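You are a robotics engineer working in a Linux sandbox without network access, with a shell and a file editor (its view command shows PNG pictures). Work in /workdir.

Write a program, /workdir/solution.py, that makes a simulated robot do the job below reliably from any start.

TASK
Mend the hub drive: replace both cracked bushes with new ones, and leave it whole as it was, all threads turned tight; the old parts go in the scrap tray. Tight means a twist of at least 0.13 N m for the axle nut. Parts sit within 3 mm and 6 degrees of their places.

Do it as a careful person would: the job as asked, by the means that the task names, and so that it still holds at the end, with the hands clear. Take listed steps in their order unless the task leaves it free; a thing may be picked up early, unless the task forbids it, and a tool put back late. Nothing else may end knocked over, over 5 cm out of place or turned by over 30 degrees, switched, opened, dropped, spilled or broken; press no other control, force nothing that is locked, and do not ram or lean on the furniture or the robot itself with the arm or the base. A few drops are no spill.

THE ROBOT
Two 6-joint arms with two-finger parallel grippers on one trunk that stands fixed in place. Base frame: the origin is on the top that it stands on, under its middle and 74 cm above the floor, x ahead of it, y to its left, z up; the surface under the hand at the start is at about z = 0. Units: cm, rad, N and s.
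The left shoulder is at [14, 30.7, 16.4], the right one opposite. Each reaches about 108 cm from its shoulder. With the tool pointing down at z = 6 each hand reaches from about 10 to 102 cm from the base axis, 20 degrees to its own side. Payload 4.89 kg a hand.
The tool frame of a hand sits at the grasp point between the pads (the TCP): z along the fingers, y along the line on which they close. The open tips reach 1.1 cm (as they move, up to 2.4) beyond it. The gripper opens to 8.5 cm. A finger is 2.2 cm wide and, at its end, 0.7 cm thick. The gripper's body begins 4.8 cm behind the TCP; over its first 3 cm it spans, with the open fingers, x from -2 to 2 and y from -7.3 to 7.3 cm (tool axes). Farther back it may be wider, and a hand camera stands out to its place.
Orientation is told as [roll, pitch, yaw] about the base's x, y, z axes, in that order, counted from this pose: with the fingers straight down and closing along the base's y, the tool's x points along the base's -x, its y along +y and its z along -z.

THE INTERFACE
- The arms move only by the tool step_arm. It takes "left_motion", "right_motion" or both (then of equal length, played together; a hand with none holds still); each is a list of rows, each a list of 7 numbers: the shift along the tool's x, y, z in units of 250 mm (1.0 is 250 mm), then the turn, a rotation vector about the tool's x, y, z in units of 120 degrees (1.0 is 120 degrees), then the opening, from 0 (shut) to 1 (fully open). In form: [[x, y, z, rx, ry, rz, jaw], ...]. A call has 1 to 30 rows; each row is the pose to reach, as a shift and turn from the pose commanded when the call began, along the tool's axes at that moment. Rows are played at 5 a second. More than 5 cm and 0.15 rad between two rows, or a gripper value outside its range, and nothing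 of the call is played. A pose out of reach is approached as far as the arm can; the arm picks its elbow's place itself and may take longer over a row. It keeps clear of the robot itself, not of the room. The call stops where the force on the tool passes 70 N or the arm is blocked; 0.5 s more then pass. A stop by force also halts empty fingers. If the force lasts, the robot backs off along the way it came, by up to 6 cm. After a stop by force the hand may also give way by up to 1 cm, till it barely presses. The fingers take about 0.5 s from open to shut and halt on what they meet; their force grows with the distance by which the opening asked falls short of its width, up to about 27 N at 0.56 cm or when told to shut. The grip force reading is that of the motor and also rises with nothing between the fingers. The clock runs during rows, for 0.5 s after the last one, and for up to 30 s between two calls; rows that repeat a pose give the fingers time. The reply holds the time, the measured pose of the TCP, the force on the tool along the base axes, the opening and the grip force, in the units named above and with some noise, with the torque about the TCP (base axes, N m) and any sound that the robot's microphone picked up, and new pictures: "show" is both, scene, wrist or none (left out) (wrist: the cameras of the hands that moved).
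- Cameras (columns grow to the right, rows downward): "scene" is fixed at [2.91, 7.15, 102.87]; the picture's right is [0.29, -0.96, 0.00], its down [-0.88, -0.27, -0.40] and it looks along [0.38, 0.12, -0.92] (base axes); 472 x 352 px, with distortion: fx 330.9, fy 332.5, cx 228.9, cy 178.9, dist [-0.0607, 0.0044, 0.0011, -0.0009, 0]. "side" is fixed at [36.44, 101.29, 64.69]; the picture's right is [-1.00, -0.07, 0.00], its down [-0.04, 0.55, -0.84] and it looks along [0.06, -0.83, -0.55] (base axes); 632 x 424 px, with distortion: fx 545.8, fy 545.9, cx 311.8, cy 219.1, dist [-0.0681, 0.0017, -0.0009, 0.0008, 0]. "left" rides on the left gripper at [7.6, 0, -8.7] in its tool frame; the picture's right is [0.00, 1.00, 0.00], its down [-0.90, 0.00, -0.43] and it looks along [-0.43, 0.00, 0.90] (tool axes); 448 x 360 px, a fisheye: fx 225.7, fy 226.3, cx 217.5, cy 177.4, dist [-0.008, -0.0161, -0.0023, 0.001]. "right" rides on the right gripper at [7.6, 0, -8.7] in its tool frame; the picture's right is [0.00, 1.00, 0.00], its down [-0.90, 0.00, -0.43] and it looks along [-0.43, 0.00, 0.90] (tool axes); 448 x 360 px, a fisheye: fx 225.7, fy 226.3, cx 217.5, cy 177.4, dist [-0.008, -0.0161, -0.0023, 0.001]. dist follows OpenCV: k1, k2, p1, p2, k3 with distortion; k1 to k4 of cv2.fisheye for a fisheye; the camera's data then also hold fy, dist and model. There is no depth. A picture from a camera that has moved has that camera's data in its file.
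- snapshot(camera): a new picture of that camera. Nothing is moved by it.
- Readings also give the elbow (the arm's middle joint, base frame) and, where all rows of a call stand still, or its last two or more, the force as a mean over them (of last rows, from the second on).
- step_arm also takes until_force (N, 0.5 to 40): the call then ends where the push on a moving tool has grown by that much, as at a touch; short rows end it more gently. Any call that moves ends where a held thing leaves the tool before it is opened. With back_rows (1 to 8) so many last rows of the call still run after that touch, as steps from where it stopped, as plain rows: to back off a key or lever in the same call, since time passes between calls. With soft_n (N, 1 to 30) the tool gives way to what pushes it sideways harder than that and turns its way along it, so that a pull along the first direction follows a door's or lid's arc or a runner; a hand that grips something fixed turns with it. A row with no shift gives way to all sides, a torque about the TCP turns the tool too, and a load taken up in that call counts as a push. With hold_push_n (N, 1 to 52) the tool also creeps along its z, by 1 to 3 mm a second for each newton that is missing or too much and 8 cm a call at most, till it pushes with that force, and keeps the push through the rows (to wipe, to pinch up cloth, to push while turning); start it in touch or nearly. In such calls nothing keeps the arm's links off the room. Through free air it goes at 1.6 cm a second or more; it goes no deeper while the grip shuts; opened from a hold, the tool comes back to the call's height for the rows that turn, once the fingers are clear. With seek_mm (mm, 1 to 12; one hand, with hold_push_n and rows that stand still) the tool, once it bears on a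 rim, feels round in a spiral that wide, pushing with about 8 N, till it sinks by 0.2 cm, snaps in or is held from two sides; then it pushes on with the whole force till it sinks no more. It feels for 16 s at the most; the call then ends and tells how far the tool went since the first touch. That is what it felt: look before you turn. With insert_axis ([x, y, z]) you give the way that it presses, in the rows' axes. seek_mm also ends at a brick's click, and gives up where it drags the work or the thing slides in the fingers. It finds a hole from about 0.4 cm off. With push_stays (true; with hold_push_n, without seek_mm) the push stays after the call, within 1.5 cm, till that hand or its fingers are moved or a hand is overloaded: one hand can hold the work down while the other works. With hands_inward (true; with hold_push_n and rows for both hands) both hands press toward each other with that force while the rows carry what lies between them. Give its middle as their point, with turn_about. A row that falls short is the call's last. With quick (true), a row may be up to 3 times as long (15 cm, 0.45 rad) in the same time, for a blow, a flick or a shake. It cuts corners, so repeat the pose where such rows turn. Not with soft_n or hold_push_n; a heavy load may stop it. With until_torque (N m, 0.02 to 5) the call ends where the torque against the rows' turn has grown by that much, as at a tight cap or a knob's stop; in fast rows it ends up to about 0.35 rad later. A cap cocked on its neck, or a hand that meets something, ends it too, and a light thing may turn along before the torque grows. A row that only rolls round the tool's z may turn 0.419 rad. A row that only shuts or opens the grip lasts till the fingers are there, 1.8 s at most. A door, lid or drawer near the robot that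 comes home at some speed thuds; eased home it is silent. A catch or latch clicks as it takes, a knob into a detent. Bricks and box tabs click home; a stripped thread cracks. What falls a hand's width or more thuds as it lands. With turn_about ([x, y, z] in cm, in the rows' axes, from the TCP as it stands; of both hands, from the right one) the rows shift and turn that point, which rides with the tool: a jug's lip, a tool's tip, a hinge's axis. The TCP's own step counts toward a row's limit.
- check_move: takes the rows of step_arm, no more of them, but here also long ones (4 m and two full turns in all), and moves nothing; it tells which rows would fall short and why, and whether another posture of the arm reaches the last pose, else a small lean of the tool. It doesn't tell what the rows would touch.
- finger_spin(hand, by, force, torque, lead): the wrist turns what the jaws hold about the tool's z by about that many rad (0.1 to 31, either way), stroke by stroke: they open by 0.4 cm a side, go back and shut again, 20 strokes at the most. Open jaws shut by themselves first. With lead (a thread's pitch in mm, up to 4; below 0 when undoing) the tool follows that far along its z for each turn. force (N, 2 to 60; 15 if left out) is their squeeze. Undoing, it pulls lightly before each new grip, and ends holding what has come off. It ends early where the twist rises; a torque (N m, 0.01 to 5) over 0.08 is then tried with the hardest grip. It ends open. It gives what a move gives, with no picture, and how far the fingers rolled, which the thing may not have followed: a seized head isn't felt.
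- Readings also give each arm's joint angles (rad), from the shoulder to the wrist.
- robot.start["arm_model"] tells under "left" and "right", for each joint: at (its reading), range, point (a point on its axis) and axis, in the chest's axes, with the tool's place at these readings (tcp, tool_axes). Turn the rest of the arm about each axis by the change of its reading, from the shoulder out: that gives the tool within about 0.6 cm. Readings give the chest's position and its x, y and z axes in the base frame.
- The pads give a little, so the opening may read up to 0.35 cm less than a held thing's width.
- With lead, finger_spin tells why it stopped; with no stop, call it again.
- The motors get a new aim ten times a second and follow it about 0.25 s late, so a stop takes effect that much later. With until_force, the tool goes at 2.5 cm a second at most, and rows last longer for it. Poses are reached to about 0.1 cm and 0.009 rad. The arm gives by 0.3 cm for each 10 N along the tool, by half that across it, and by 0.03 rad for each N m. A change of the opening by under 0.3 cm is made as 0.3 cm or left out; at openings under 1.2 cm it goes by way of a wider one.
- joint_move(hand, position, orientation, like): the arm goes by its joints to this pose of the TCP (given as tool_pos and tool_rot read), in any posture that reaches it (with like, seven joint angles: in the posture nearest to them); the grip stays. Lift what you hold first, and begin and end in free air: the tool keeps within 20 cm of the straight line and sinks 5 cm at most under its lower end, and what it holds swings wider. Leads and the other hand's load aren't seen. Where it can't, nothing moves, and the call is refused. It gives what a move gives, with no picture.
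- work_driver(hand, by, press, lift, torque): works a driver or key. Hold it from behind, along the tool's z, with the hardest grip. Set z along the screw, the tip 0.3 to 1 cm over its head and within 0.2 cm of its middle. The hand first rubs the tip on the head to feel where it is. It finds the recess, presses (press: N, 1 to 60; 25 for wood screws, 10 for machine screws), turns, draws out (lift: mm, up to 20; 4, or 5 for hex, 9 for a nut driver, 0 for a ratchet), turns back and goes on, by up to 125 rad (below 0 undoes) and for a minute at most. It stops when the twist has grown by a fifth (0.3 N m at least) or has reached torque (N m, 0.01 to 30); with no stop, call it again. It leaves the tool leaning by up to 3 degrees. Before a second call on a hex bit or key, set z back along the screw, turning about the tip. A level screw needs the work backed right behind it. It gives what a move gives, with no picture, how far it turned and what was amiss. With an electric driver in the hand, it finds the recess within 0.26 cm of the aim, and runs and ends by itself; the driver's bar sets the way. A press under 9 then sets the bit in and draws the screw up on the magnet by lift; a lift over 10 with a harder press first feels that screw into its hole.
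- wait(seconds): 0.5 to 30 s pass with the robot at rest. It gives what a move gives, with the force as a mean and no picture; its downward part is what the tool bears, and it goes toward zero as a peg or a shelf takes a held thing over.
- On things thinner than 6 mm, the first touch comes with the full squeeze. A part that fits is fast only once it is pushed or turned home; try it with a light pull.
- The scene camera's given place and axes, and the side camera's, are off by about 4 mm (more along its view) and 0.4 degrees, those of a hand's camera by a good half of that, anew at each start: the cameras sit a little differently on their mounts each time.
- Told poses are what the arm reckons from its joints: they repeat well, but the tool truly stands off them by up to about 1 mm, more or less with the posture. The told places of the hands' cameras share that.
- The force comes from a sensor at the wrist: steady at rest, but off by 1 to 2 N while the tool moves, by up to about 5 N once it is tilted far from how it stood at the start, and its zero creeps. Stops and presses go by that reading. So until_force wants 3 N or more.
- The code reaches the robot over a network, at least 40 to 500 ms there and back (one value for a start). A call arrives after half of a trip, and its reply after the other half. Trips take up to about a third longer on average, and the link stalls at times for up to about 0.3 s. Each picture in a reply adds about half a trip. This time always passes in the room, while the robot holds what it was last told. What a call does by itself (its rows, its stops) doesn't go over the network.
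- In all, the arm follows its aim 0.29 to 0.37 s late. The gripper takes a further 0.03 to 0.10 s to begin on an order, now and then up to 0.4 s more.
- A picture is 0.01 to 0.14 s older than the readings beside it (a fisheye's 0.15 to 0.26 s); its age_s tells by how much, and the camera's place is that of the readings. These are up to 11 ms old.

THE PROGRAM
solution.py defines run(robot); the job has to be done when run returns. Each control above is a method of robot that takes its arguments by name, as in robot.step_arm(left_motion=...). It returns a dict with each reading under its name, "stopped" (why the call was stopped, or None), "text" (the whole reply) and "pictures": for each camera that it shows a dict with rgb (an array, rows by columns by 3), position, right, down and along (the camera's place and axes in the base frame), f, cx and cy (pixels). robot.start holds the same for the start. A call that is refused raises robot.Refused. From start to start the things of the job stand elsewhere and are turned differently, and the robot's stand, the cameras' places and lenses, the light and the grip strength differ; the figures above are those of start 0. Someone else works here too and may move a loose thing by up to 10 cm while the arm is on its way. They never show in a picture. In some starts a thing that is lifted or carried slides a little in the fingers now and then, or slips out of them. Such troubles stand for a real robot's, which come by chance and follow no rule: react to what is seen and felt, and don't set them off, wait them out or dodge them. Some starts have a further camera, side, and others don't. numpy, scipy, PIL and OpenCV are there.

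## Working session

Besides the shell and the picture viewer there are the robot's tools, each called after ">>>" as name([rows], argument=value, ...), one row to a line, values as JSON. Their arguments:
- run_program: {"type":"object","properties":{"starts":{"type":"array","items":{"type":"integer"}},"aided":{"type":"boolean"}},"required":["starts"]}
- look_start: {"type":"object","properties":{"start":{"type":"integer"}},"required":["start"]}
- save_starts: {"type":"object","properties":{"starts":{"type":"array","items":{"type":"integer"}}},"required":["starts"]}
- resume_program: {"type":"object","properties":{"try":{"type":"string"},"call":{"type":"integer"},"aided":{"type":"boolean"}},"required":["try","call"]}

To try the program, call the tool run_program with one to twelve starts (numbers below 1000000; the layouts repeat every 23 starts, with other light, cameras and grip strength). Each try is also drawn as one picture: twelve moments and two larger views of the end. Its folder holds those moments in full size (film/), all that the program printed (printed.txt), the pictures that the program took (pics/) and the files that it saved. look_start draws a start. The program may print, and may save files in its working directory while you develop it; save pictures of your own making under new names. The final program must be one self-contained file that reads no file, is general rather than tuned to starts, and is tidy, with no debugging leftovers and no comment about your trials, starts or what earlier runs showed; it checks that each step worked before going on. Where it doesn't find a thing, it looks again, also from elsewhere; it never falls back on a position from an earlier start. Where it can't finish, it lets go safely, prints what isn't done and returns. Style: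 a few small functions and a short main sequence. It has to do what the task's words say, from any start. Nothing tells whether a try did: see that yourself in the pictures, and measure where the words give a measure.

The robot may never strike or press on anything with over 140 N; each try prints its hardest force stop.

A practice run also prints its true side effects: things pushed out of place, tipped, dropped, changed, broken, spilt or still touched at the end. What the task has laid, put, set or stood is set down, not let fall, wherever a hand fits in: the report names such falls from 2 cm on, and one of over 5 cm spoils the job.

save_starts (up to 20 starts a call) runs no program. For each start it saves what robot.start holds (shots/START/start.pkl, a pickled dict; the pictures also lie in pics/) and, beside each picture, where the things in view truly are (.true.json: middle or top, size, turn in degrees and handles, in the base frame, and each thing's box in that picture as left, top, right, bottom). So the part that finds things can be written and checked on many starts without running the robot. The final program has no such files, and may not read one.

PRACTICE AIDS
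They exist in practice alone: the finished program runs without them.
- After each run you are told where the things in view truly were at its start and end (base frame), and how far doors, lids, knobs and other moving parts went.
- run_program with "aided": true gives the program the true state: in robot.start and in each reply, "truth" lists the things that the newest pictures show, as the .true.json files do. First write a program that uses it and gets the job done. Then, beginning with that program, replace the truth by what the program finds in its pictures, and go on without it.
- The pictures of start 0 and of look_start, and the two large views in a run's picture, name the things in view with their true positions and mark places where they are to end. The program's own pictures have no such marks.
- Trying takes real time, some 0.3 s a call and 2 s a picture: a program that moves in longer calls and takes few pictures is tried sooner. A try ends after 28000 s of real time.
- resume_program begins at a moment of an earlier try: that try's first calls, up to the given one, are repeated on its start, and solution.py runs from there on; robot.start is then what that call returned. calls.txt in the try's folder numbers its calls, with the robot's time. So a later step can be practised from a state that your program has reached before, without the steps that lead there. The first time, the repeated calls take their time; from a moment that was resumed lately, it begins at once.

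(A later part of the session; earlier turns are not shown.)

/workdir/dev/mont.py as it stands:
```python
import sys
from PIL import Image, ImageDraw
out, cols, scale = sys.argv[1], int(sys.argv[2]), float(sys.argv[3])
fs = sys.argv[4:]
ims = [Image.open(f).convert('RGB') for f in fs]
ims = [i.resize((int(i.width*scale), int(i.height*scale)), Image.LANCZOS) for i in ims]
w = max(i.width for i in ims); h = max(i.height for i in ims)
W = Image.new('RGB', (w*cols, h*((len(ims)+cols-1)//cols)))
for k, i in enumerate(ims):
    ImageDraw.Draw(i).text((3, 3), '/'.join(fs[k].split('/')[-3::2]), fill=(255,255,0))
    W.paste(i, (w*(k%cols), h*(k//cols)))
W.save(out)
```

>>> resume_program(try="005_start0", call=32, aided=true)

```text
start 0: the program ran to its end; ended at 324 s after 49 calls; force stops 0; side effects: none; picture: runs/006_start0/film.png
truly, at the start (base frame, cm): new bush middle [30.5, 18.4, 1.2], turned -96.0 degrees; new bush middle [18.3, 2.8, 1.2], turned -157.0 degrees; chain sprocket middle [31.5, 8.0, 9.5], turned -90.0 degrees; axle spacer middle [31.5, 8.0, 11.9], turned -90.0 degrees; axle nut middle [31.5, 8.0, 13.2], turned -90.0 degrees; scrap top [30.7, 29.4, 0.4], turned -103.0 degrees; leaflet middle [58.8, 9.2, 13.3], turned -87.0 degrees
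truly, at the end (base frame, cm): new bush middle [30.5, 18.4, 1.2], turned -96.0 degrees; new bush middle [18.3, 2.8, 1.2], turned -157.0 degrees; chain sprocket middle [31.5, 8.0, 9.5], turned -90.0 degrees; axle spacer middle [31.5, 8.0, 11.9], turned -90.0 degrees; axle nut middle [20.5, 18.8, 1.0], turned 107.0 degrees; scrap top [30.7, 29.4, 0.4], turned -103.0 degrees; scrap tray middle [30.7, 29.4, 1.8], turned -103.0 degrees; leaflet middle [58.8, 9.2, 13.3], turned -87.0 degrees; blue lead middle [28.6, -39.0, 0.3]; blue plug middle [39.4, -36.6, 0.7], turned -90.0 degrees; blue plug middle [39.4, -41.4, 0.7], turned -90.0 degrees
  13.5] -> [22.99, 19.2, 21.81] [0.007, 0.002, -2.367] F [0.7, 0.2, -0.1] T [-0.06, 0.12, -0.01] gap 0.0 20.2 None
right go [31.5  8.  14. ] -> [23.01, 19.21, 22.28] [0.007, 0.002, -2.367] F [0.7, 0.1, -0.3] T [-0.03, 0.1, -0.01] gap 0.0 20.7 None
right go [31.5  8.  15. ] -> [22.99, 19.2, 23.28] [0.007, 0.002, -2.367] F [0.9, -0.1, -0.1] T [0.0, 0.15, -0.01] gap 0.0 21.1 None
right go [31.5  8.  16.5] -> [23.0, 19.21, 24.75] [0.007, 0.002, -2.367] F [0.8, -0.1, -0.2] T [-0.01, 0.14, -0.01] gap 0.0 20.8 None
right go [31.5  8.  19. ] -> [22.94, 19.26, 27.14] [0.007, 0.002, -2.367] F [0.0, 0.3, 0.0] T [-0.06, 0.01, -0.01] gap 0.0 20.7 None
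[([31.5, 8.0, 9.5], -90.0, 0, [7.7, 11.3])]
right go [31.5  8.  22. ] -> [22.95, 19.26, 27.14] [0.007, 0.002, -2.367] F [-0.1, 0.4, -0.1] T [-0.08, 0.0, -0.01] gap 0.0 21.4 None
right go [ 33. -23.  22.] -> [23.64, -1.99, 27.26] [0.009, 0.002, -2.374] F [1.3, 0.5, -0.3] T [-0.09, 0.2, 0.01] gap 0.0 21.0 None
right go [ 33. -23.   6.] -> [23.77, -2.06, 11.3] [0.011, 0.0, -2.374] F [0.4, 0.2, 0.3] T [-0.04, 0.08, 0.02] gap 0.0 20.6 None
[{'name': 'new bush', 'centre': [30.5, 18.4, 1.2], 'size': [2.5, 2.5, 2.4], 'yaw': -96.0, 'tilt': 0, 'foot_top_z': [0.0, 2.4]}, {'name': 'new bush', 'centre': [18.3, 2.8, 1.2], 'size': [2.5, 2.5, 2.4], 'yaw': -157.0, 'tilt': 0, 'foot_top_z': [0.0, 2.4]}, {'name': 'chain sprocket', 'centre': [31.5, 8.0, 9.5], 'size': [14.2, 14.2, 3.6], 'yaw': -90.0, 'tilt': 0, 'foot_top_z': [7.7, 11.3]}, {'name': 'axle spacer', 'centre': [31.5, 8.0, 11.9], 'size': [2.4, 2.4, 1.3], 'yaw': -90.0, 'tilt': 0, 'foot_top_z': [11.3, 12.6]}, {'name': 'axle nut', 'centre': [20.5, 18.8, 1.0], 'size': [1.9, 2.2, 1.3], 'yaw': 107.0, 'tilt': 90, 'foot_top_z': [-0.5, 2.4]}, {'name': 'scrap', 'top': [30.7, 29.4, 0.4], 'size': [12.4, 9.4], 'yaw': -103.0}, {'name': 'scrap tray', 'centre': [30.7, 29.4, 1.8], 'size': [13.0, 10.0, 3.5], 'yaw': -103.0, 'tilt': 0, 'foot_top_z': [0.0, 3.5]}, {'name': 'leaflet', 'centre': [58.8, 9.2, 13.3], 'size': [42.0, 19.3, 26.5], 'yaw': -87.0, 'tilt': 0, 'foot_top_z': [0.0, 26.5]}, {'name': 'blue lead', 'centre': [28.6, -39.0, 0.3], 'corners': [[21.6, -37.3, 0.2], [21.9, -41.0, 0.2], [37.3, -41.4, 0.6], [37.3, -36.6, 0.6]], 'top_z': 0.7}, {'name': 'blue plug', 'centre': [39.4, -36.6, 0.7], 'size': [1.3, 1.3, 4.7], 'yaw': -90.0, 'tilt': 90, 'foot_top_z': [0.0, 1.3]}, {'name': 'blue plug', 'centre': [39.4, -41.4, 0.7], 'size': [1.3, 1.3, 4.7], 'yaw':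 -90.0, 'tilt': 90, 'foot_top_z': [0.0, 1.3]}]
```

```bash
cd /workdir; cut -c1-200 runs/006_start0/printed.txt; python3 dev/mont.py m1.png 4 1.05 $(ls runs/006_start0/pics/*right.png | tail -11) $(ls runs/006_start0/pics/*side.png | tail -1)
```

```text
right go [31.5  8.  20. ] -> [31.5, 7.98, 20.03] [0.0, 0.002, -2.826] F [1.3, -0.1, -0.2] T [0.01, 0.2, -0.01] gap 1.88 26.8 None
right go [31.5  8.  20. ] -> [31.45, 8.08, 20.0] [0.002, 0.002, -2.363] F [0.2, -0.1, -0.6] T [-0.01, 0.04, 0.0] gap 1.88 26.4 None
right go [31.5  8.  20. ] -> [31.33, 8.13, 19.99] [0.002, 0.002, -2.358] F [0.7, -0.3, 0.2] T [0.02, 0.11, 0.01] gap 1.88 27.0 None
[([31.4, 8.2, 18.2], 135.0, 1, [17.5, 18.9])]
right go [ 36. -12.  20.] -> [16.54, 17.56, 19.95] [0.002, 0.002, -2.356] F [1.2, 0.1, -0.8] T [-0.02, 0.2, 0.0] gap 1.88 26.7 None
right go [ 36.  -12.    3.5] -> [16.58, 17.55, 19.96] [0.002, 0.002, -2.356] F [1.3, 0.1, -0.7] T [-0.01, 0.21, 0.0] gap 1.88 26.7 None
right go [ 36.  -12.    1.5] -> [16.56, 17.53, 19.82] [0.002, 0.002, -2.356] F [1.1, 0.1, -0.5] T [-0.01, 0.16, 0.0] gap 1.88 26.7 None
right go [ 36.  -12.    1.5] -> [16.56, 17.53, 19.82] [0.002, 0.002, -2.356] F [0.9, 0.2, -0.4] T [-0.03, 0.15, 0.0] gap 3.45 0.1 None
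[([20.5, 18.8, 1.0], 107.0, 90, [-0.5, 2.4])]
right go [ 36. -12.   7.] -> [16.55, 17.53, 20.06] [0.002, 0.002, -2.356] F [0.8, 0.6, 0.1] T [-0.09, 0.13, 0.01] gap 3.45 0.1 stopped in row 2 (left hand): the arm was blocked (arm near the other arm
right go [ 36. -12.  20.] -> [26.68, 2.06, 20.03] [0.005, -0.002, -2.367] F [0.4, -0.4, 0.1] T [0.03, 0.09, 0.0] gap 3.45 0.1 None
right go [31.5  8.  18. ] -> [23.01, 19.2, 18.25] [0.009, -0.004, -2.367] F [0.4, -0.1, -0.1] T [0.01, 0.07, 0.0] gap 3.85 0.1 None
right go [31.5   8.   13.85] -> [23.01, 19.2, 18.12] [0.007, -0.004, -2.367] F [0.2, -0.1, 0.2] T [0.02, 0.04, 0.01] gap 3.85 0.0 None
right go [31.5   8.   13.85] -> [23.01, 19.2, 18.11] [0.007, -0.004, -2.367] F [0.3, 0.0, 0.2] T [0.02, 0.05, 0.01] gap 0.0 20.0 None
right go [31.5   8.   14.35] -> [23.03, 19.22, 18.61] [0.007, -0.004, -2.367] F [0.5, 0.2, 0.0] T [-0.04, 0.08, 0.0] gap 0.0 19.7 None
right go [31.5  8.  18. ] -> [23.04, 19.18, 22.25] [0.007, -0.004, -2.367] F [0.7, 0.7, -1.1] T [-0.12, 0.12, -0.01] gap 0.0 19.8 None
[([31.5, 8.0, 11.9], -90.0, 0, [11.3, 12.6])]
right go [ 28. -12.  18.] -> [19.31, -0.73, 22.33] [0.005, 0.0, -2.367] F [1.1, 0.4, 0.0] T [-0.07, 0.18, -0.01] gap 0.0 20.6 None
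right go [ 28.  -12.    3.5] -> [19.33, -0.81, 7.8] [0.007, 0.0, -2.365] F [0.2, 0.4, 0.7] T [-0.05, 0.04, 0.01] gap 0.0 21.1 None
right go [ 28.  -12.    1.5] -> [19.32, -0.81, 5.82] [0.007, 0.002, -2.367] F [0.3, 0.7, 0.5] T [-0.12, 0.05, 0.02] gap 0.0 20.5 None
right go [ 28.  -12.    1.5] -> [19.32, -0.81, 5.81] [0.007, 0.002, -2.367] F [0.2, 0.6, 0.3] T [-0.11, 0.04, 0.02] gap 3.8 0.0 None
[([31.5, 8.0, 11.9], -90.0, 0, [11.3, 12.6])]
right go [ 28. -12.   7.] -> [19.33, -0.81, 11.32] [0.007, 0.002, -2.367] F [0.4, 0.8, -0.7] T [-0.14, 0.07, -0.01] gap 3.8 0.0 None
right go [ 28. -12.  18.] -> [19.32, -0.8, 22.37] [0.005, 0.002, -2.367] F [1.2, 0.4, -0.5] T [-0.07, 0.19, -0.02] gap 3.8 0.0 None
right go [31.5  8.  18. ] -> [22.97, 19.22, 22.29] [0.007, 0.002, -2.367] F [0.7, -0.4, 1.0] T [0.04, 0.11, 0.01] gap 6.0 0.0 None
right go [31.5  8.  12.3] -> [22.98, 19.23, 20.64] [0.007, 0.002, -2.367] F [0.5, 0.4, -0.1] T [-0.07, 0.09, 0.01] gap 6.0 0.0 None
right go [31.5  8.  12.3] -> [22.98, 19.23, 20.63] [0.007, 0.002, -2.367] F [0.4, 0.4, -0.2] T [-0.08, 0.07, 0.01] gap 0.0 20.8 None
right go [31.5  8.  12.4] -> [22.98, 19.22, 20.72] [0.007, 0.002, -2.367] F [0.4, 0.8, -0.3] T [-0.12, 0.07, 0.01] gap 0.0 20.7 None
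right go [31.5  8.  12.6] -> [23.0, 19.22, 20.89] [0.007, 0.002, -2.367] F [0.4, 0.8, 0.2] T [-0.12, 0.07, 0.0] gap 0.0 20.8 None
right go [31.5  8.  13. ] -> [23.01, 19.22, 21.29] [0.007, 0.002, -2.367] F [0.6, 0.6, -0.2] T [-0.11, 0.11, 0.0] gap 0.0 21.2 None
right go [31.5  8.  13.5] -> [22.99, 19.2, 21.81] [0.007, 0.002, -2.367] F [0.7, 0.2, -0.1] T [-0.06, 0.12, -0.01] gap 0.0 20.2 None
right go [31.5  8.  14. ] -> [23.01, 19.21, 22.28] [0.007, 0.002, -2.367] F [0.7, 0.1, -0.3] T [-0.03, 0.1, -0.01] gap 0.0 20.7 None
right go [31.5  8.  15. ] -> [22.99, 19.2, 23.28] [0.007, 0.002, -2.367] F [0.9, -0.1, -0.1] T [0.0, 0.15, -0.01] gap 0.0 21.1 None
right go [31.5  8.  16.5] -> [23.0, 19.21, 24.75] [0.007, 0.002, -2.367] F [0.8, -0.1, -0.2] T [-0.01, 0.14, -0.01] gap 0.0 20.8 None
right go [31.5  8.  19. ] -> [22.94, 19.26, 27.14] [0.007, 0.002, -2.367] F [0.0, 0.3, 0.0] T [-0.06, 0.01, -0.01] gap 0.0 20.7 None
[([31.5, 8.0, 9.5], -90.0, 0, [7.7, 11.3])]
right go [31.5  8.  22. ] -> [22.95, 19.26, 27.14] [0.007, 0.002, -2.367] F [-0.1, 0.4, -0.1] T [-0.08, 0.0, -0.01] gap 0.0 21.4 None
right go [ 33. -23.  22.] -> [23.64, -1.99, 27.26] [0.009, 0.002, -2.374] F [1.3, 0.5, -0.3] T [-0.09, 0.2, 0.01] gap 0.0 21.0 None
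right go [ 33. -23.   6.] -> [23.77, -2.06, 11.3] [0.011, 0.0, -2.374] F [0.4, 0.2, 0.3] T [-0.04, 0.08, 0.02] gap 0.0 20.6 None
[{'name': 'new bush', 'centre': [30.5, 18.4, 1.2], 'size': [2.5, 2.5, 2.4], 'yaw': -96.0, 'tilt': 0, 'foot_top_z': [0.0, 2.4]}, {'name': 'new bush', 'centre': [18.3, 2.8, 1.2], 'size': [2.5, 2.5, 2.4]
```

View /workdir/m1.png

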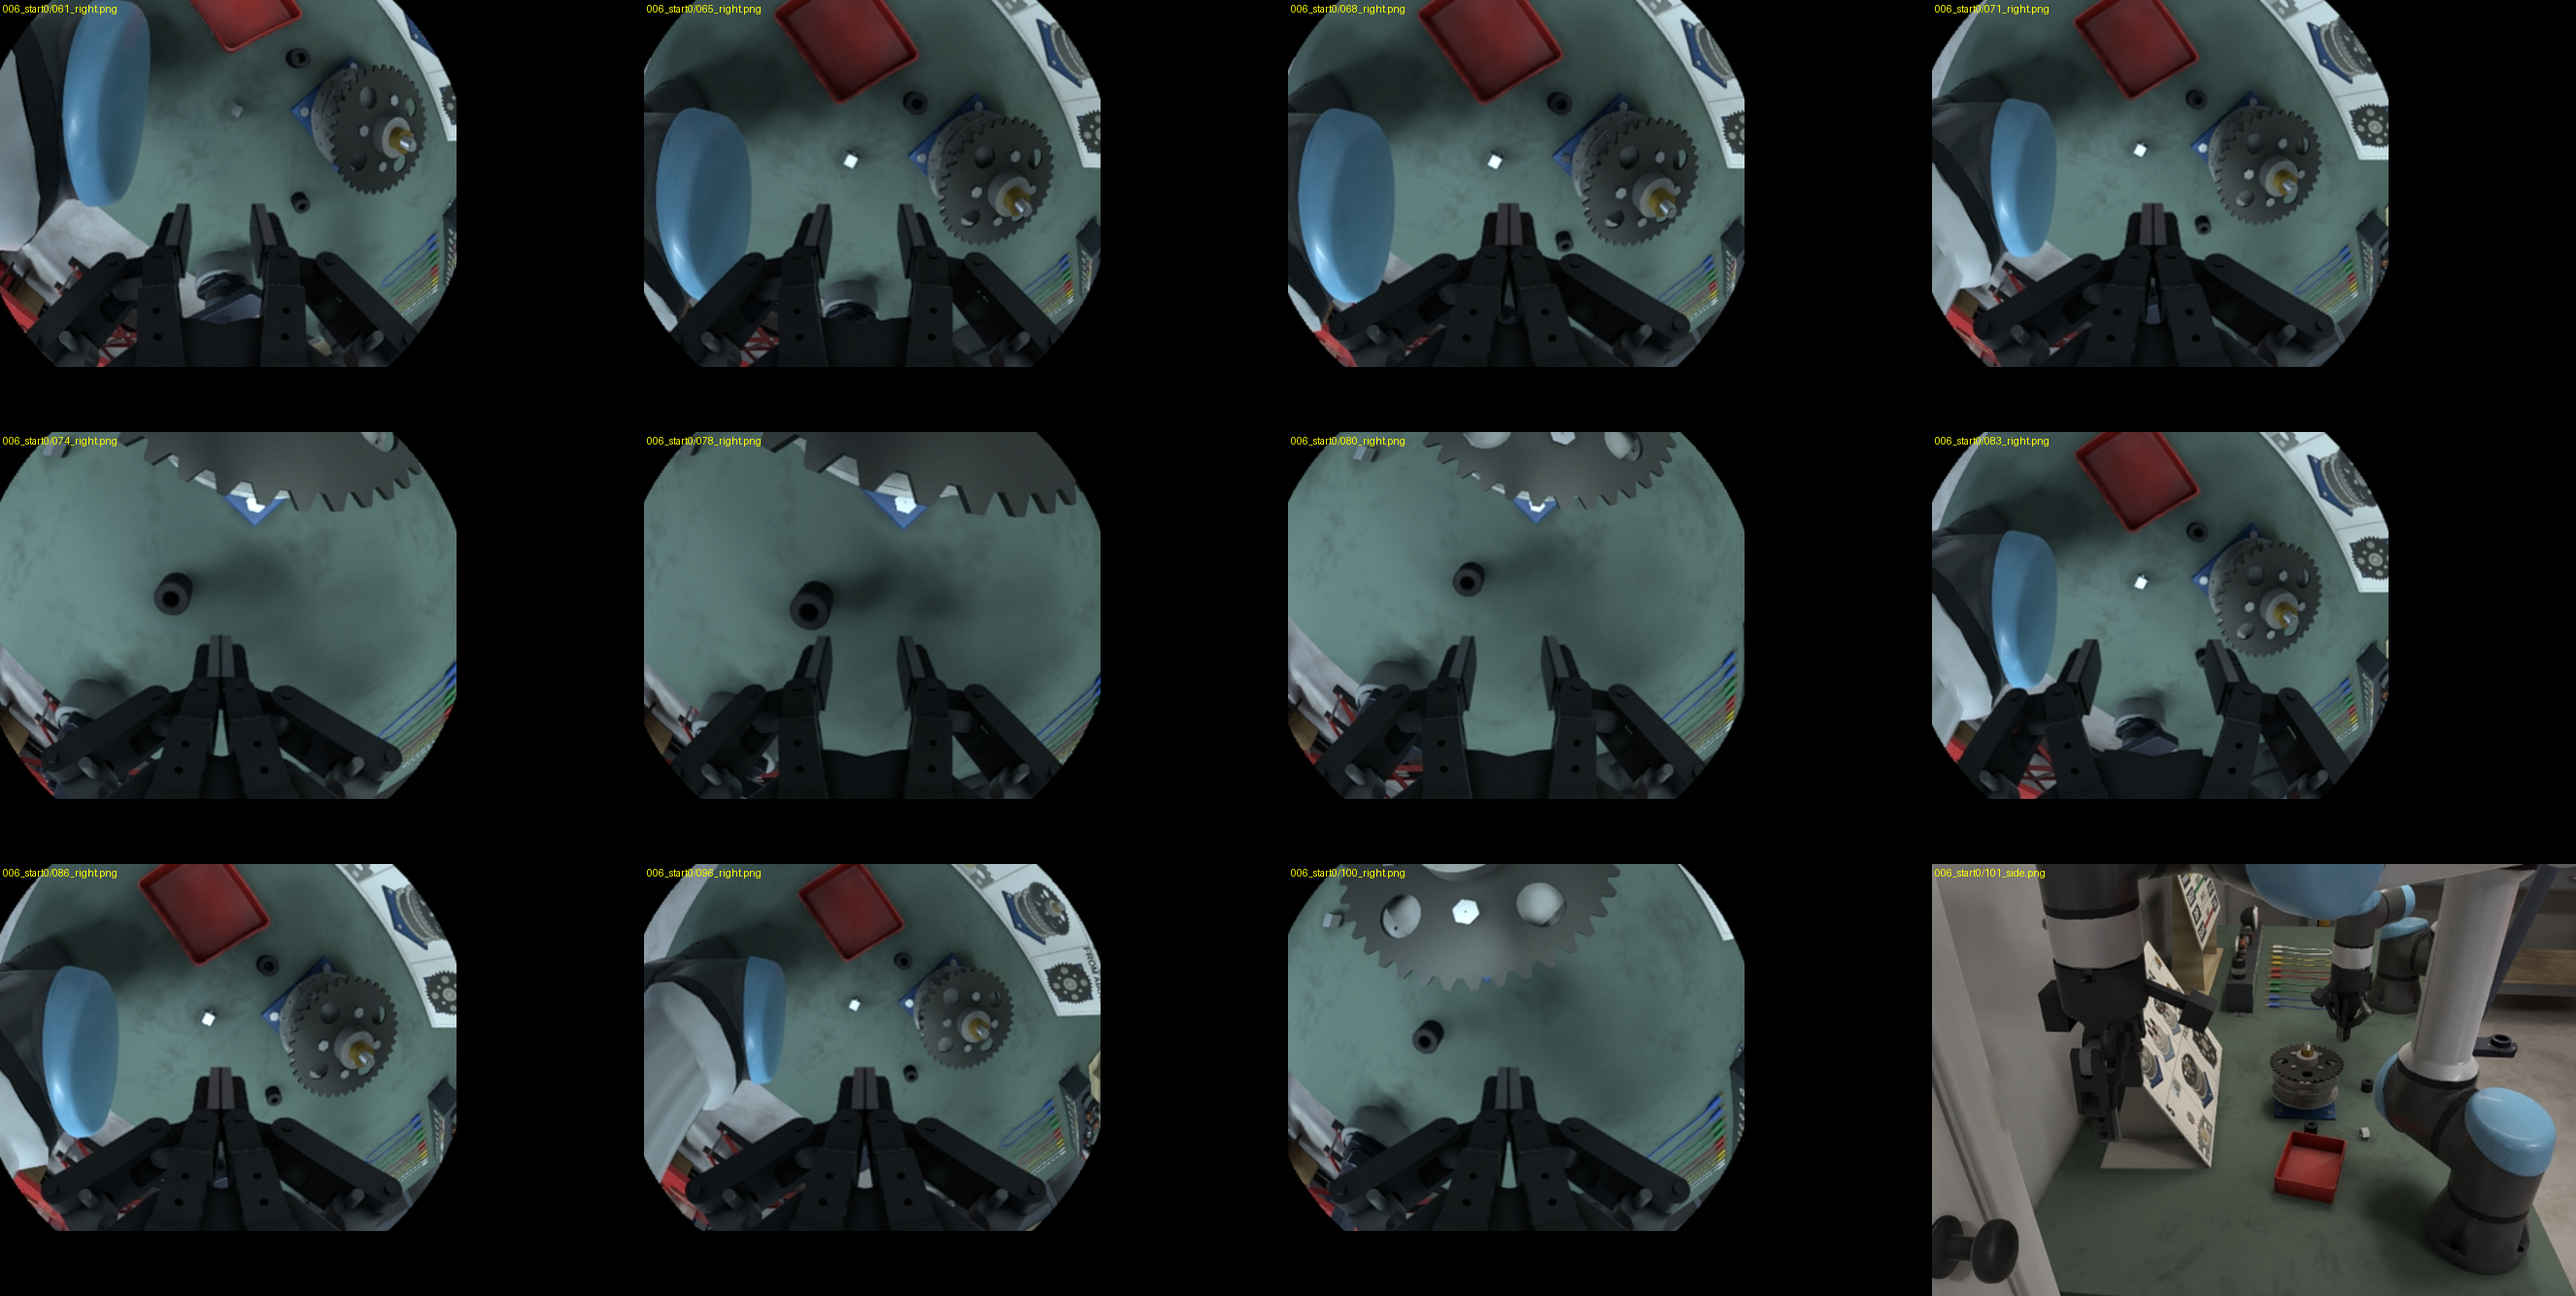

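```bash
cd /workdir; grep -m1 "touch 8.5" -B1 runs/004_start0/printed.txt | cut -c130-600; cat > dev/base.py <<'EOF'
import math
import numpy as np
import cv2
from scipy.spatial.transform import Rotation as Rot

DOWN = np.diag([-1.0, 1.0, -1.0])

def frame(yaw=0.0, pitch=0.0, roll=0.0):
    return Rot.from_euler("xyz", [roll, pitch, yaw]).as_matrix() @ DOWN

def wrap(a):
    return (a + math.pi) % (2 * math.pi) - math.pi

class Arm:
    def __init__(self, robot, side):
        self.robot, self.side = robot, side
        self.last = robot.start
        self.jaw = min(1.0, robot.start[side + "_finger_gap"] / 8.5) if robot.start[side + "_grip_force"] < 5 else 0.0
    def get(self, k):
        return self.last[self.side + "_" + k]
    def pos(self):
        return np.array(self.get("tool_pos"), float)
    def rot(self):
        return Rot.from_euler("xyz", self.get("tool_rot")).as_matrix() @ DOWN
    def yaw(self):
        q = self.get("joint angles")
        guess = q[0] - q[6] if self.side == "right" else q[6] - q[0]
        return guess + wrap(self.get("tool_rot")[2] - guess)
    def play(self, rows, **kw):
        self.last = self.robot.step_arm(**{self.side + "_motion": [[float(v) for v in r] for r in rows]}, **kw)
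        print(self.side, round(self.last['time_s']), self.get('tool_pos'), self.get('tool_rot'), 'F', self.get('wrist_force'), self.last.get(self.side+'_mean force'), 'T', self.get('ft_torque'), 'gap', self.get('finger_gap'), self.get('grip_force'), self.last['stopped'] or '', self.last.get('sound', ''))
        return self.last
    def go(self, p=None, yaw=None, pitch=0.0, jaw=None, step=4.0, hold=0, **kw):
        p0, R0, y0 = self.pos(), self.rot(), self.yaw()
        r0, t0, _ = self.get("tool_rot")
        p = p0 if p is None else np.array(p, float)
        yaw = y0 if yaw is None else yaw
        self.jaw = self.jaw if jaw is None else jaw
        n = max(1, math.ceil(np.linalg.norm(p - p0) / step), math.ceil(math.hypot(yaw - y0, pitch - t0, r0) / 0.14))
        if n + hold > 30 or abs(yaw - y0) > 3:
            self.go((p0 + p) / 2, (y0 + yaw) / 2, (t0 + pitch) / 2, jaw, step)
            return self.go(p, yaw, pitch, jaw, step, hold, **kw)
        rows = []
        for k in range(1, n + 1):
            s = k / n
            Rk = frame(y0 + s * (yaw - y0), t0 + s * (pitch - t0), r0 * (1 - s))
            rows.append(list(R0.T @ (p - p0) * s / 25) + list(Rot.from_matrix(R0.T @ Rk).as_rotvec() / math.radians(120)) + [self.jaw])
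        return self.play(rows + [rows[-1]] * hold, **kw)
    def by(self, d=(0, 0, 0), turn=0.0, jaw=None, step=4.0, hold=0, **kw):
        self.jaw = self.jaw if jaw is None else jaw
        d = self.rot().T @ np.array(d, float)
        n = max(1, math.ceil(np.linalg.norm(d) / step), math.ceil(abs(turn) / 0.14))
        rows = [list(d * k / n / 25) + [0, 0, -turn * k / n / math.radians(120), self.jaw] for k in range(1, n + 1)]
        return self.play(rows + [rows[-1]] * hold, **kw)
    def snap(self):
        return self.robot.snapshot(camera=self.side)

def tr(r, name):
    return [(t['centre'], t['yaw'], t['tilt'], t['foot_top_z']) for t in r['truth'] if t['name'] == name]

def brief(r, side='right'):
    return ' | '.join(l for l in r['text'].split('\n') if not l.startswith(('left' if side == 'right' else 'right', 'chest', side + '_elbow')))
EOF
cat dev/base.py > solution.py; cat >> solution.py <<'EOF'

def run(robot):
    R = Arm(robot, 'right'); R.jaw = 0
    R.go([31.5, 8, 20])
    R.go([31.5, 8, 20], 0, hold=2); print(tr(R.snap(), 'axle nut'))
    R.go([36, -12, 20], 0); R.go([36, -12, 3.5], 0, hold=2); R.snap()
    R.by([0, 0, -2], step=0.1, until_force=3)
    R.by(jaw=0.4); print(tr(R.snap(), 'axle nut'))
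    R.go([36, -12, 7], 0, hold=2); R.snap()
    R.go([36, -12, 20], 0); R.go([31.5, 8, 18], 0, jaw=0.45, hold=2); R.snap()
    R.go([31.5, 8, 13.85], 0, hold=1)
    R.by(jaw=0); R.snap()
    R.by([0, 0, 0.5], step=0.1, hold=2)
    R.go([31.5, 8, 18], 0, step=0.3, hold=2); print(tr(R.snap(), 'axle spacer'))
    R.go([28, -12, 18], 0); R.go([28, -12, 3.5], 0, hold=2)
    R.by([0, 0, -2], step=0.1, until_force=3)
    R.by(jaw=0.45); print(tr(R.snap(), 'axle spacer'))
    R.go([28, -12, 7], 0, hold=2); R.snap()
    R.go([28, -12, 18], 0); R.go([31.5, 8, 18], 0, jaw=0.7, hold=2); R.snap()
    R.go([31.5, 8, 12.3], 0, hold=1)
    R.by(jaw=0); R.snap()
    for z in (.1, .2, .4, .5, .5, 1, 1.5, 2.5):
        R.by([0, 0, z], step=0.1 if z < 1 else 0.3, hold=2)
    print(tr(R.snap(), 'chain sprocket'))
    R.go([31.5, 8, 22], 0)
    R.go([33, -23, 22], 0, step=2); R.go([33, -23, 6], 0, step=2, hold=2); R.snap()
    print(robot.snapshot(camera='side')['truth'])
EOF
```

```text
 in row 23 (right hand): the force on the tool changed by as much as was asked; the commanded pose now lies on the row's line, as far along as the tool got
```

>>> resume_program(try="005_start0", call=32, aided=true)

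```text
start 0: the program ran to its end; ended at 333 s after 48 calls; force stops 0; side effects: rh sprocket is still touched; picture: runs/007_start0/film.png
truly, at the start (base frame, cm): new bush middle [30.5, 18.4, 1.2], turned -96.0 degrees; new bush middle [18.3, 2.8, 1.2], turned -157.0 degrees; chain sprocket middle [31.5, 8.0, 9.5], turned -90.0 degrees; axle spacer middle [31.5, 8.0, 11.9], turned -90.0 degrees; axle nut middle [31.5, 8.0, 13.2], turned -90.0 degrees; scrap top [30.7, 29.4, 0.4], turned -103.0 degrees; leaflet middle [58.8, 9.2, 13.3], turned -87.0 degrees
truly, at the end (base frame, cm): new bush middle [30.5, 18.4, 1.2], turned -96.0 degrees; new bush middle [18.3, 2.8, 1.2], turned -157.0 degrees; new bush middle [29.0, 10.5, 7.9], turned -90.0 degrees; new bush middle [29.0, 5.5, 7.9], turned -90.0 degrees; chain sprocket middle [32.9, -23.0, 3.1], turned -90.0 degrees; axle spacer middle [28.0, -12.1, 0.7], turned -90.0 degrees; axle nut middle [36.0, -12.0, 0.7], turned -90.0 degrees; cracked bush middle [34.0, 5.5, 7.9], turned -90.0 degrees; cracked bush middle [34.0, 10.5, 7.9], turned -90.0 degrees; scrap top [30.7, 29.4, 0.4], turned -103.0 degrees; blue plug middle [39.4, -36.6, 0.7], turned -90.0 degrees; blue lead middle [28.6, -39.0, 0.3]; blue plug middle [39.4, -41.4, 0.7], turned -90.0 degrees; green plug middle [39.5, -47.0, 0.6], turned -90.0 degrees; leaflet middle [58.8, 9.2, 13.3], turned -87.0 degrees
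 -5.37] T [-0.07, 0.07, 0.0] gap 4.2 26.6  
right 324 [31.51, 7.98, 19.02] [-0.005, 0.004, 0.0] F [0.6, 0.6, -4.8] [0.55, 0.55, -4.83] T [-0.1, 0.11, 0.0] gap 4.2 26.6  
[([31.5, 8.0, 16.1], -90.0, 0, [14.3, 17.9])]
right 325 [31.52, 7.94, 22.05] [-0.004, -0.005, 0.0] F [0.4, 0.5, -5.3] None T [-0.09, 0.08, -0.01] gap 4.2 27.0  
right 329 [32.91, -22.9, 21.8] [0.005, -0.002, 0.0] F [0.9, -0.1, -4.1] None T [0.0, 0.15, 0.01] gap 4.2 26.7  
right 332 [32.92, -22.99, 6.03] [0.003, 0.002, -0.002] F [0.7, -0.1, -4.7] [0.77, 0.21, -5.07] T [0.0, 0.12, 0.01] gap 4.2 27.2  
[{'name': 'new bush', 'centre': [30.5, 18.4, 1.2], 'size': [2.5, 2.5, 2.4], 'yaw': -96.0, 'tilt': 0, 'foot_top_z': [0.0, 2.4]}, {'name': 'new bush', 'centre': [18.3, 2.8, 1.2], 'size': [2.5, 2.5, 2.4], 'yaw': -157.0, 'tilt': 0, 'foot_top_z': [0.0, 2.4]}, {'name': 'new bush', 'centre': [29.0, 10.5, 7.9], 'size': [2.5, 2.5, 2.4], 'yaw': -90.0, 'tilt': 0, 'foot_top_z': [6.7, 9.1]}, {'name': 'new bush', 'centre': [29.0, 5.5, 7.9], 'size': [2.5, 2.5, 2.4], 'yaw': -90.0, 'tilt': 0, 'foot_top_z': [6.7, 9.1]}, {'name': 'chain sprocket', 'centre': [32.9, -23.0, 3.1], 'size': [14.2, 14.2, 3.6], 'yaw': -90.0, 'tilt': 1, 'foot_top_z': [1.2, 5.0]}, {'name': 'axle spacer', 'centre': [28.0, -12.1, 0.7], 'size': [2.4, 2.4, 1.3], 'yaw': -90.0, 'tilt': 0, 'foot_top_z': [0.0, 1.3]}, {'name': 'axle nut', 'centre': [36.0, -12.0, 0.7], 'size': [1.9, 2.2, 1.3], 'yaw': -90.0, 'tilt': 0, 'foot_top_z': [0.0, 1.3]}, {'name': 'cracked bush', 'centre': [34.0, 5.5, 7.9], 'size': [2.5, 2.5, 2.4], 'yaw': -90.0, 'tilt': 0, 'foot_top_z': [6.7, 9.1]}, {'name': 'cracked bush', 'centre': [34.0, 10.5, 7.9], 'size': [2.5, 2.5, 2.4], 'yaw': -90.0, 'tilt': 0, 'foot_top_z': [6.7, 9.1]}, {'name': 'scrap', 'top': [30.7, 29.4, 0.4], 'size': [12.4, 9.4],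 'yaw': -103.0}, {'name': 'blue plug', 'centre': [39.4, -36.6, 0.7], 'size': [1.3, 1.3, 4.7], 'yaw': -90.0, 'tilt': 90, 'foot_top_z': [0.0, 1.3]}, {'name': 'blue lead', 'centre': [28.6, -39.0, 0.3], 'corners': [[21.6, -37.3, 0.2], [21.9, -41.0, 0.2], [37.3, -41.4, 0.6], [37.3, -36.6, 0.6]], 'top_z': 0.7}, {'name': 'blue plug', 'centre': [39.4, -41.4, 0.7], 'size': [1.3, 1.3, 4.7], 'yaw': -90.0, 'tilt': 90, 'foot_top_z': [0.0, 1.3]}, {'name': 'green plug', 'centre': [39.5, -47.0, 0.6], 'size': [1.3, 1.3, 4.7], 'yaw': -90.0, 'tilt': 90, 'foot_top_z': [-0.1, 1.4]}, {'name': 'leaflet', 'centre': [58.8, 9.2, 13.3], 'size': [42.0, 19.3, 26.5], 'yaw': -87.0, 'tilt': 0, 'foot_top_z': [0.0, 26.5]}]
```

```bash
cd /workdir; cut -c1-330 runs/007_start0/printed.txt | head -50; python3 dev/mont.py m1.png 4 1.0 $(ls runs/007_start0/pics/*right.png | tail -12)
```

```text
right 259 [31.5, 7.98, 20.03] [0.0, 0.002, -2.826] F [1.3, -0.1, -0.2] None T [0.01, 0.2, -0.01] gap 1.88 26.8  
right 262 [31.47, 8.04, 19.98] [0.0, 0.002, 1.73] F [0.6, -0.5, -0.4] None T [0.06, 0.1, 0.01] gap 1.88 26.4  
right 266 [31.47, 7.99, 19.98] [0.002, 0.002, 0.003] F [1.2, -0.1, -0.4] [0.7, 0.1, -0.35] T [0.0, 0.18, 0.0] gap 1.88 27.0  
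[([31.4, 8.0, 18.2], -90.0, 1, [17.5, 18.9])]
right 268 [35.96, -12.01, 20.05] [0.002, 0.002, -0.003] F [0.5, 0.5, -0.2] None T [-0.09, 0.09, 0.01] gap 1.88 26.9  
right 270 [36.07, -12.04, 3.54] [0.002, 0.002, -0.003] F [0.5, -0.2, 0.1] [1.13, 0.15, -0.56] T [0.02, 0.08, 0.01] gap 1.88 26.8  
right 274 [36.06, -12.06, 2.48] [0.002, 0.002, -0.003] F [-0.1, 0.6, 0.1] None T [-0.1, -0.02, 0.01] gap 1.88 26.5 stopped in row 13 (right hand): the force on the tool changed by as much as was asked; the commanded pose now lies on the row's line, as far along as the tool got 
right 275 [36.06, -12.06, 2.47] [0.002, 0.002, -0.003] F [-0.3, 0.3, -0.2] [-0.2, 0.36, -0.15] T [-0.05, -0.02, 0.01] gap 3.45 0.1  
[([36.0, -12.0, 0.7], -90.0, 0, [0.0, 1.3])]
right 277 [35.97, -11.94, 6.98] [-0.005, -0.009, 0.005] F [0.8, -0.2, -0.3] [0.5, -0.2, 0.08] T [0.04, 0.13, -0.01] gap 3.45 0.0  
right 278 [36.07, -12.04, 19.98] [0.004, 0.003, -0.001] F [1.0, -0.1, -0.2] None T [0.0, 0.16, -0.02] gap 3.45 0.1  
right 281 [31.49, 8.0, 17.96] [0.0, 0.005, -0.002] F [1.1, 0.2, -0.5] [0.86, 1.02, -0.25] T [-0.04, 0.16, 0.0] gap 3.85 0.2  
right 282 [31.53, 8.03, 13.85] [-0.007, -0.005, -0.002] F [0.6, -0.5, -0.2] None T [0.07, 0.1, 0.01] gap 3.85 0.0  
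right 284 [31.53, 8.03, 13.87] [-0.007, -0.007, -0.002] F [0.5, -0.6, 0.2] [0.42, -0.52, 0.16] T [0.05, 0.06, 0.02] gap 2.4 27.3  
right 286 [31.53, 8.0, 14.33] [-0.007, -0.005, -0.002] F [0.3, 0.4, 0.3] [0.45, 0.43, 0.12] T [-0.06, 0.06, -0.01] gap 2.4 27.5  
right 290 [31.5, 8.02, 18.01] [0.002, -0.003, -0.002] F [0.3, 0.1, -0.7] [0.37, 0.19, -0.63] T [-0.03, 0.06, -0.01] gap 2.4 26.8  
[([31.5, 8.0, 16.0], -90.0, 1, [15.4, 16.7])]
right 292 [28.12, -12.01, 17.95] [0.002, 0.005, 0.007] F [0.9, 0.6, -0.2] None T [-0.1, 0.16, 0.0] gap 2.4 27.2  
right 294 [28.0, -12.07, 3.55] [0.002, 0.0, 0.0] F [0.9, -0.1, 0.2] [1.01, 0.36, -0.55] T [0.01, 0.15, 0.0] gap 2.4 26.7  
right 297 [28.02, -12.07, 2.64] [0.002, 0.0, 0.0] F [1.1, 0.2, 0.2] None T [-0.05, 0.18, 0.01] gap 2.4 26.6 stopped in row 12 (right hand): the force on the tool changed by as much as was asked; the commanded pose now lies on the row's line, as far along as the tool got 
right 298 [28.02, -12.07, 2.63] [0.002, 0.0, 0.0] F [1.1, 0.0, -0.1] [1.03, -0.05, 0.02] T [-0.02, 0.18, 0.01] gap 3.8 0.1  
[([28.0, -12.1, 0.7], -90.0, 0, [0.0, 1.3])]
right 300 [27.96, -11.95, 7.03] [0.002, 0.0, 0.0] F [0.4, -0.6, 0.3] [0.05, -0.46, 0.47] T [0.07, 0.08, -0.01] gap 3.8 0.0  
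right 302 [28.02, -11.94, 18.01] [-0.005, 0.0, 0.0] F [0.0, 0.2, -0.2] None T [-0.06, 0.02, -0.01] gap 3.8 0.1  
right 304 [31.5, 7.96, 17.95] [0.004, -0.002, 0.0] F [0.4, -0.6, -0.1] [0.51, 0.31, 0.12] T [0.07, 0.07, 0.0] gap 6.0 0.2  
right 306 [31.52, 7.97, 12.35] [-0.007, 0.004, 0.0] F [0.5, 0.0, 0.3] None T [-0.02, 0.08, 0.03] gap 6.0 0.0  
right 308 [31.51, 7.96, 12.38] [-0.005, 0.004, 0.0] F [0.0, -0.4, 2.9] [0.08, -0.44, 2.15] T [-0.09, 0.11, 0.04] gap 4.2 27.0  
right 309 [31.51, 7.96, 12.38] [-0.005, 0.004, 0.0] F [0.7, 0.1, 0.2] [0.51, 0.15, 0.36] T [-0.06, 0.13, 0.01] gap 4.2 26.5  
right 311 [31.53, 7.94, 12.45] [-0.005, 0.004, 0.0] F [0.5, 0.3, -4.6] [0.52, 0.28, -4.48] T [-0.07, 0.09, 0.02] gap 4.2 26.9  
right 313 [31.59, 7.95, 12.87] [-0.005, 0.004, 0.0] F [-0.2, -0.2, -4.6] [-0.1, -0.23, -4.59] T [-0.02, 0.06, 0.0] gap 4.2 26.7  
right 315 [31.58, 7.94, 13.34] [-0.005, 0.004, 0.0] F [0.1, -0.4, -4.7] [0.12, -0.27, -4.78] T [0.04, 0.03, 0.0] gap 4.2 27.2  
right 317 [31.58, 7.93, 14.03] [-0.005, 0.004, 0.0] F [0.0, 0.1, -5.0] [0.02, 0.35, -4.89] T [-0.03, 0.0, -0.01] gap 4.2 26.5  
right 319 [31.58, 7.94, 15.01] [-0.005, 0.004, 0.0] F [0.6, 0.6, -4.8] [0.51, 0.47, -4.92] T [-0.11, 0.1, 0.0] gap 4.2 26.5  
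right 321 [31.55, 7.99, 16.5] [-0.005, 0.004, -0.002] F [0.3, 0.4, -5.5] [0.08, 0.37, -5.37] T [-0.07, 0.07, 0.0] gap 4.2 26.6  
right 324 [31.51, 7.98, 19.02] [-0.005, 0.004, 0.0] F [0.6, 0.6, -4.8] [0.55, 0.55, -4.83] T [-0.1, 0.11, 0.0] gap 4.2 26.6  
[([31.5, 8.0, 16.1], -90.0, 0, [14.3, 17.9])]
right 325 [31.52, 7.94, 22.05] [-0.004, -0.005, 0.0] F [0.4, 0.5, -5.3] None T [-0.09, 0.08, -0.01] gap 4.2 27.0  
right 329 [32.91, -22.9, 21.8] [0.005, -0.002, 0.0] F [0.9, -0.1, -4.1] None T [0.0, 0.15, 0.01] gap 4.2 26.7  
right 332 [32.92, -22.99, 6.03] [0.003, 0.002, -0.002] F [0.7, -0.1, -4.7] [0.77, 0.21, -5.07] T [0.0, 0.12, 0.01] gap 4.2 27.2  
[{'name': 'new bush', 'centre': [30.5, 18.4, 1.2], 'size': [2.5, 2.5, 2.4], 'yaw': -96.0, 'tilt': 0, 'foot_top_z': [0.0, 2.4]}, {'name': 'new bush', 'centre': [18.3, 2.8, 1.2], 'size': [2.5, 2.5, 2.4], 'yaw': -157.0, 'tilt': 0, 'foot_top_z': [0.0, 2.4]}, {'name': 'new bush', 'centre': [29.0, 10.5, 7.9], 'size': [2.5, 2.5, 2.4], 
```

View /workdir/m1.png

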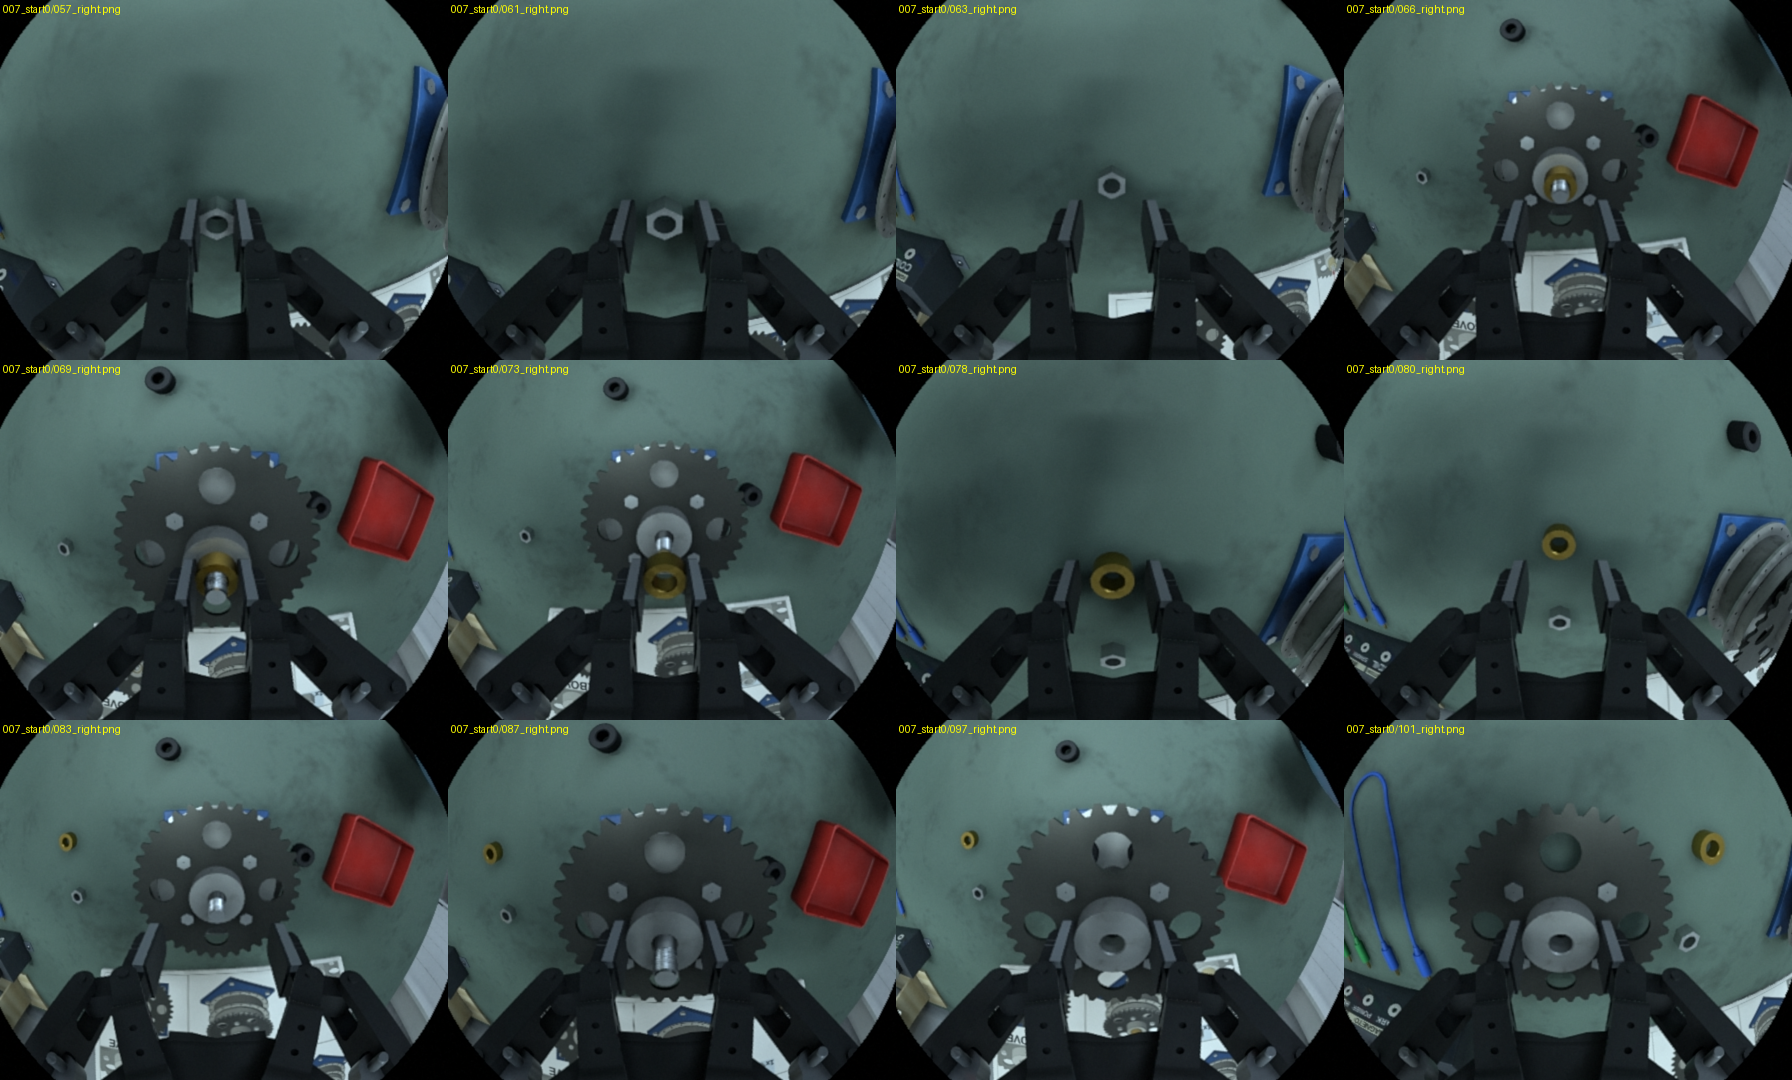

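```bash
cd /workdir; tail -3 runs/007_start0/calls.txt; cat dev/base.py > solution.py; cat >> solution.py <<'EOF'

def run(robot):
    R = Arm(robot, 'right'); R.jaw = 0
    R.by([0, 0, -2], step=0.1, until_force=7)
    R.by(jaw=0.7); print(tr(R.snap(), 'chain sprocket'))
    R.go([33, -23, 10], 0, hold=2); R.snap()
    R.go([33, -23, 20], 0)
    R.go([31.5, 8, 18], 0, jaw=1, hold=2); R.snap()
    R.go([36, 8, 14], 0, hold=2); R.snap()
    R.go([36, 8, 18], 0)
    R.go([31.5, 12.5, 17], 1.57)
    R.go([31.5, 12.5, 14], 1.57, hold=2); R.snap()
    R.go([31.5, 8, 18], 1.57)
    R.go([27, 8, 17], 3.14)
    R.go([27, 8, 14], 3.14, hold=2); R.snap()
    R.go([27, 8, 18], 3.14)
    R.go([31.5, 3.5, 18], -1.57)
    R.go([31.5, 3.5, 14], -1.57, hold=2); R.snap()
    R.go([31.5, 3.5, 18], -1.57)
    R.go([34, 5.5, 17], -0.785+1.57*2, jaw=0.45)
    R.go([34, 5.5, 12], -0.785+1.57*2, jaw=0.45, hold=2); R.snap()
EOF
sed -i 's/-0.785+1.57\*2/-0.785/g' solution.py
```

```text
78 332.1 s step_arm
79 332.2 s snapshot
80 332.4 s snapshot
```

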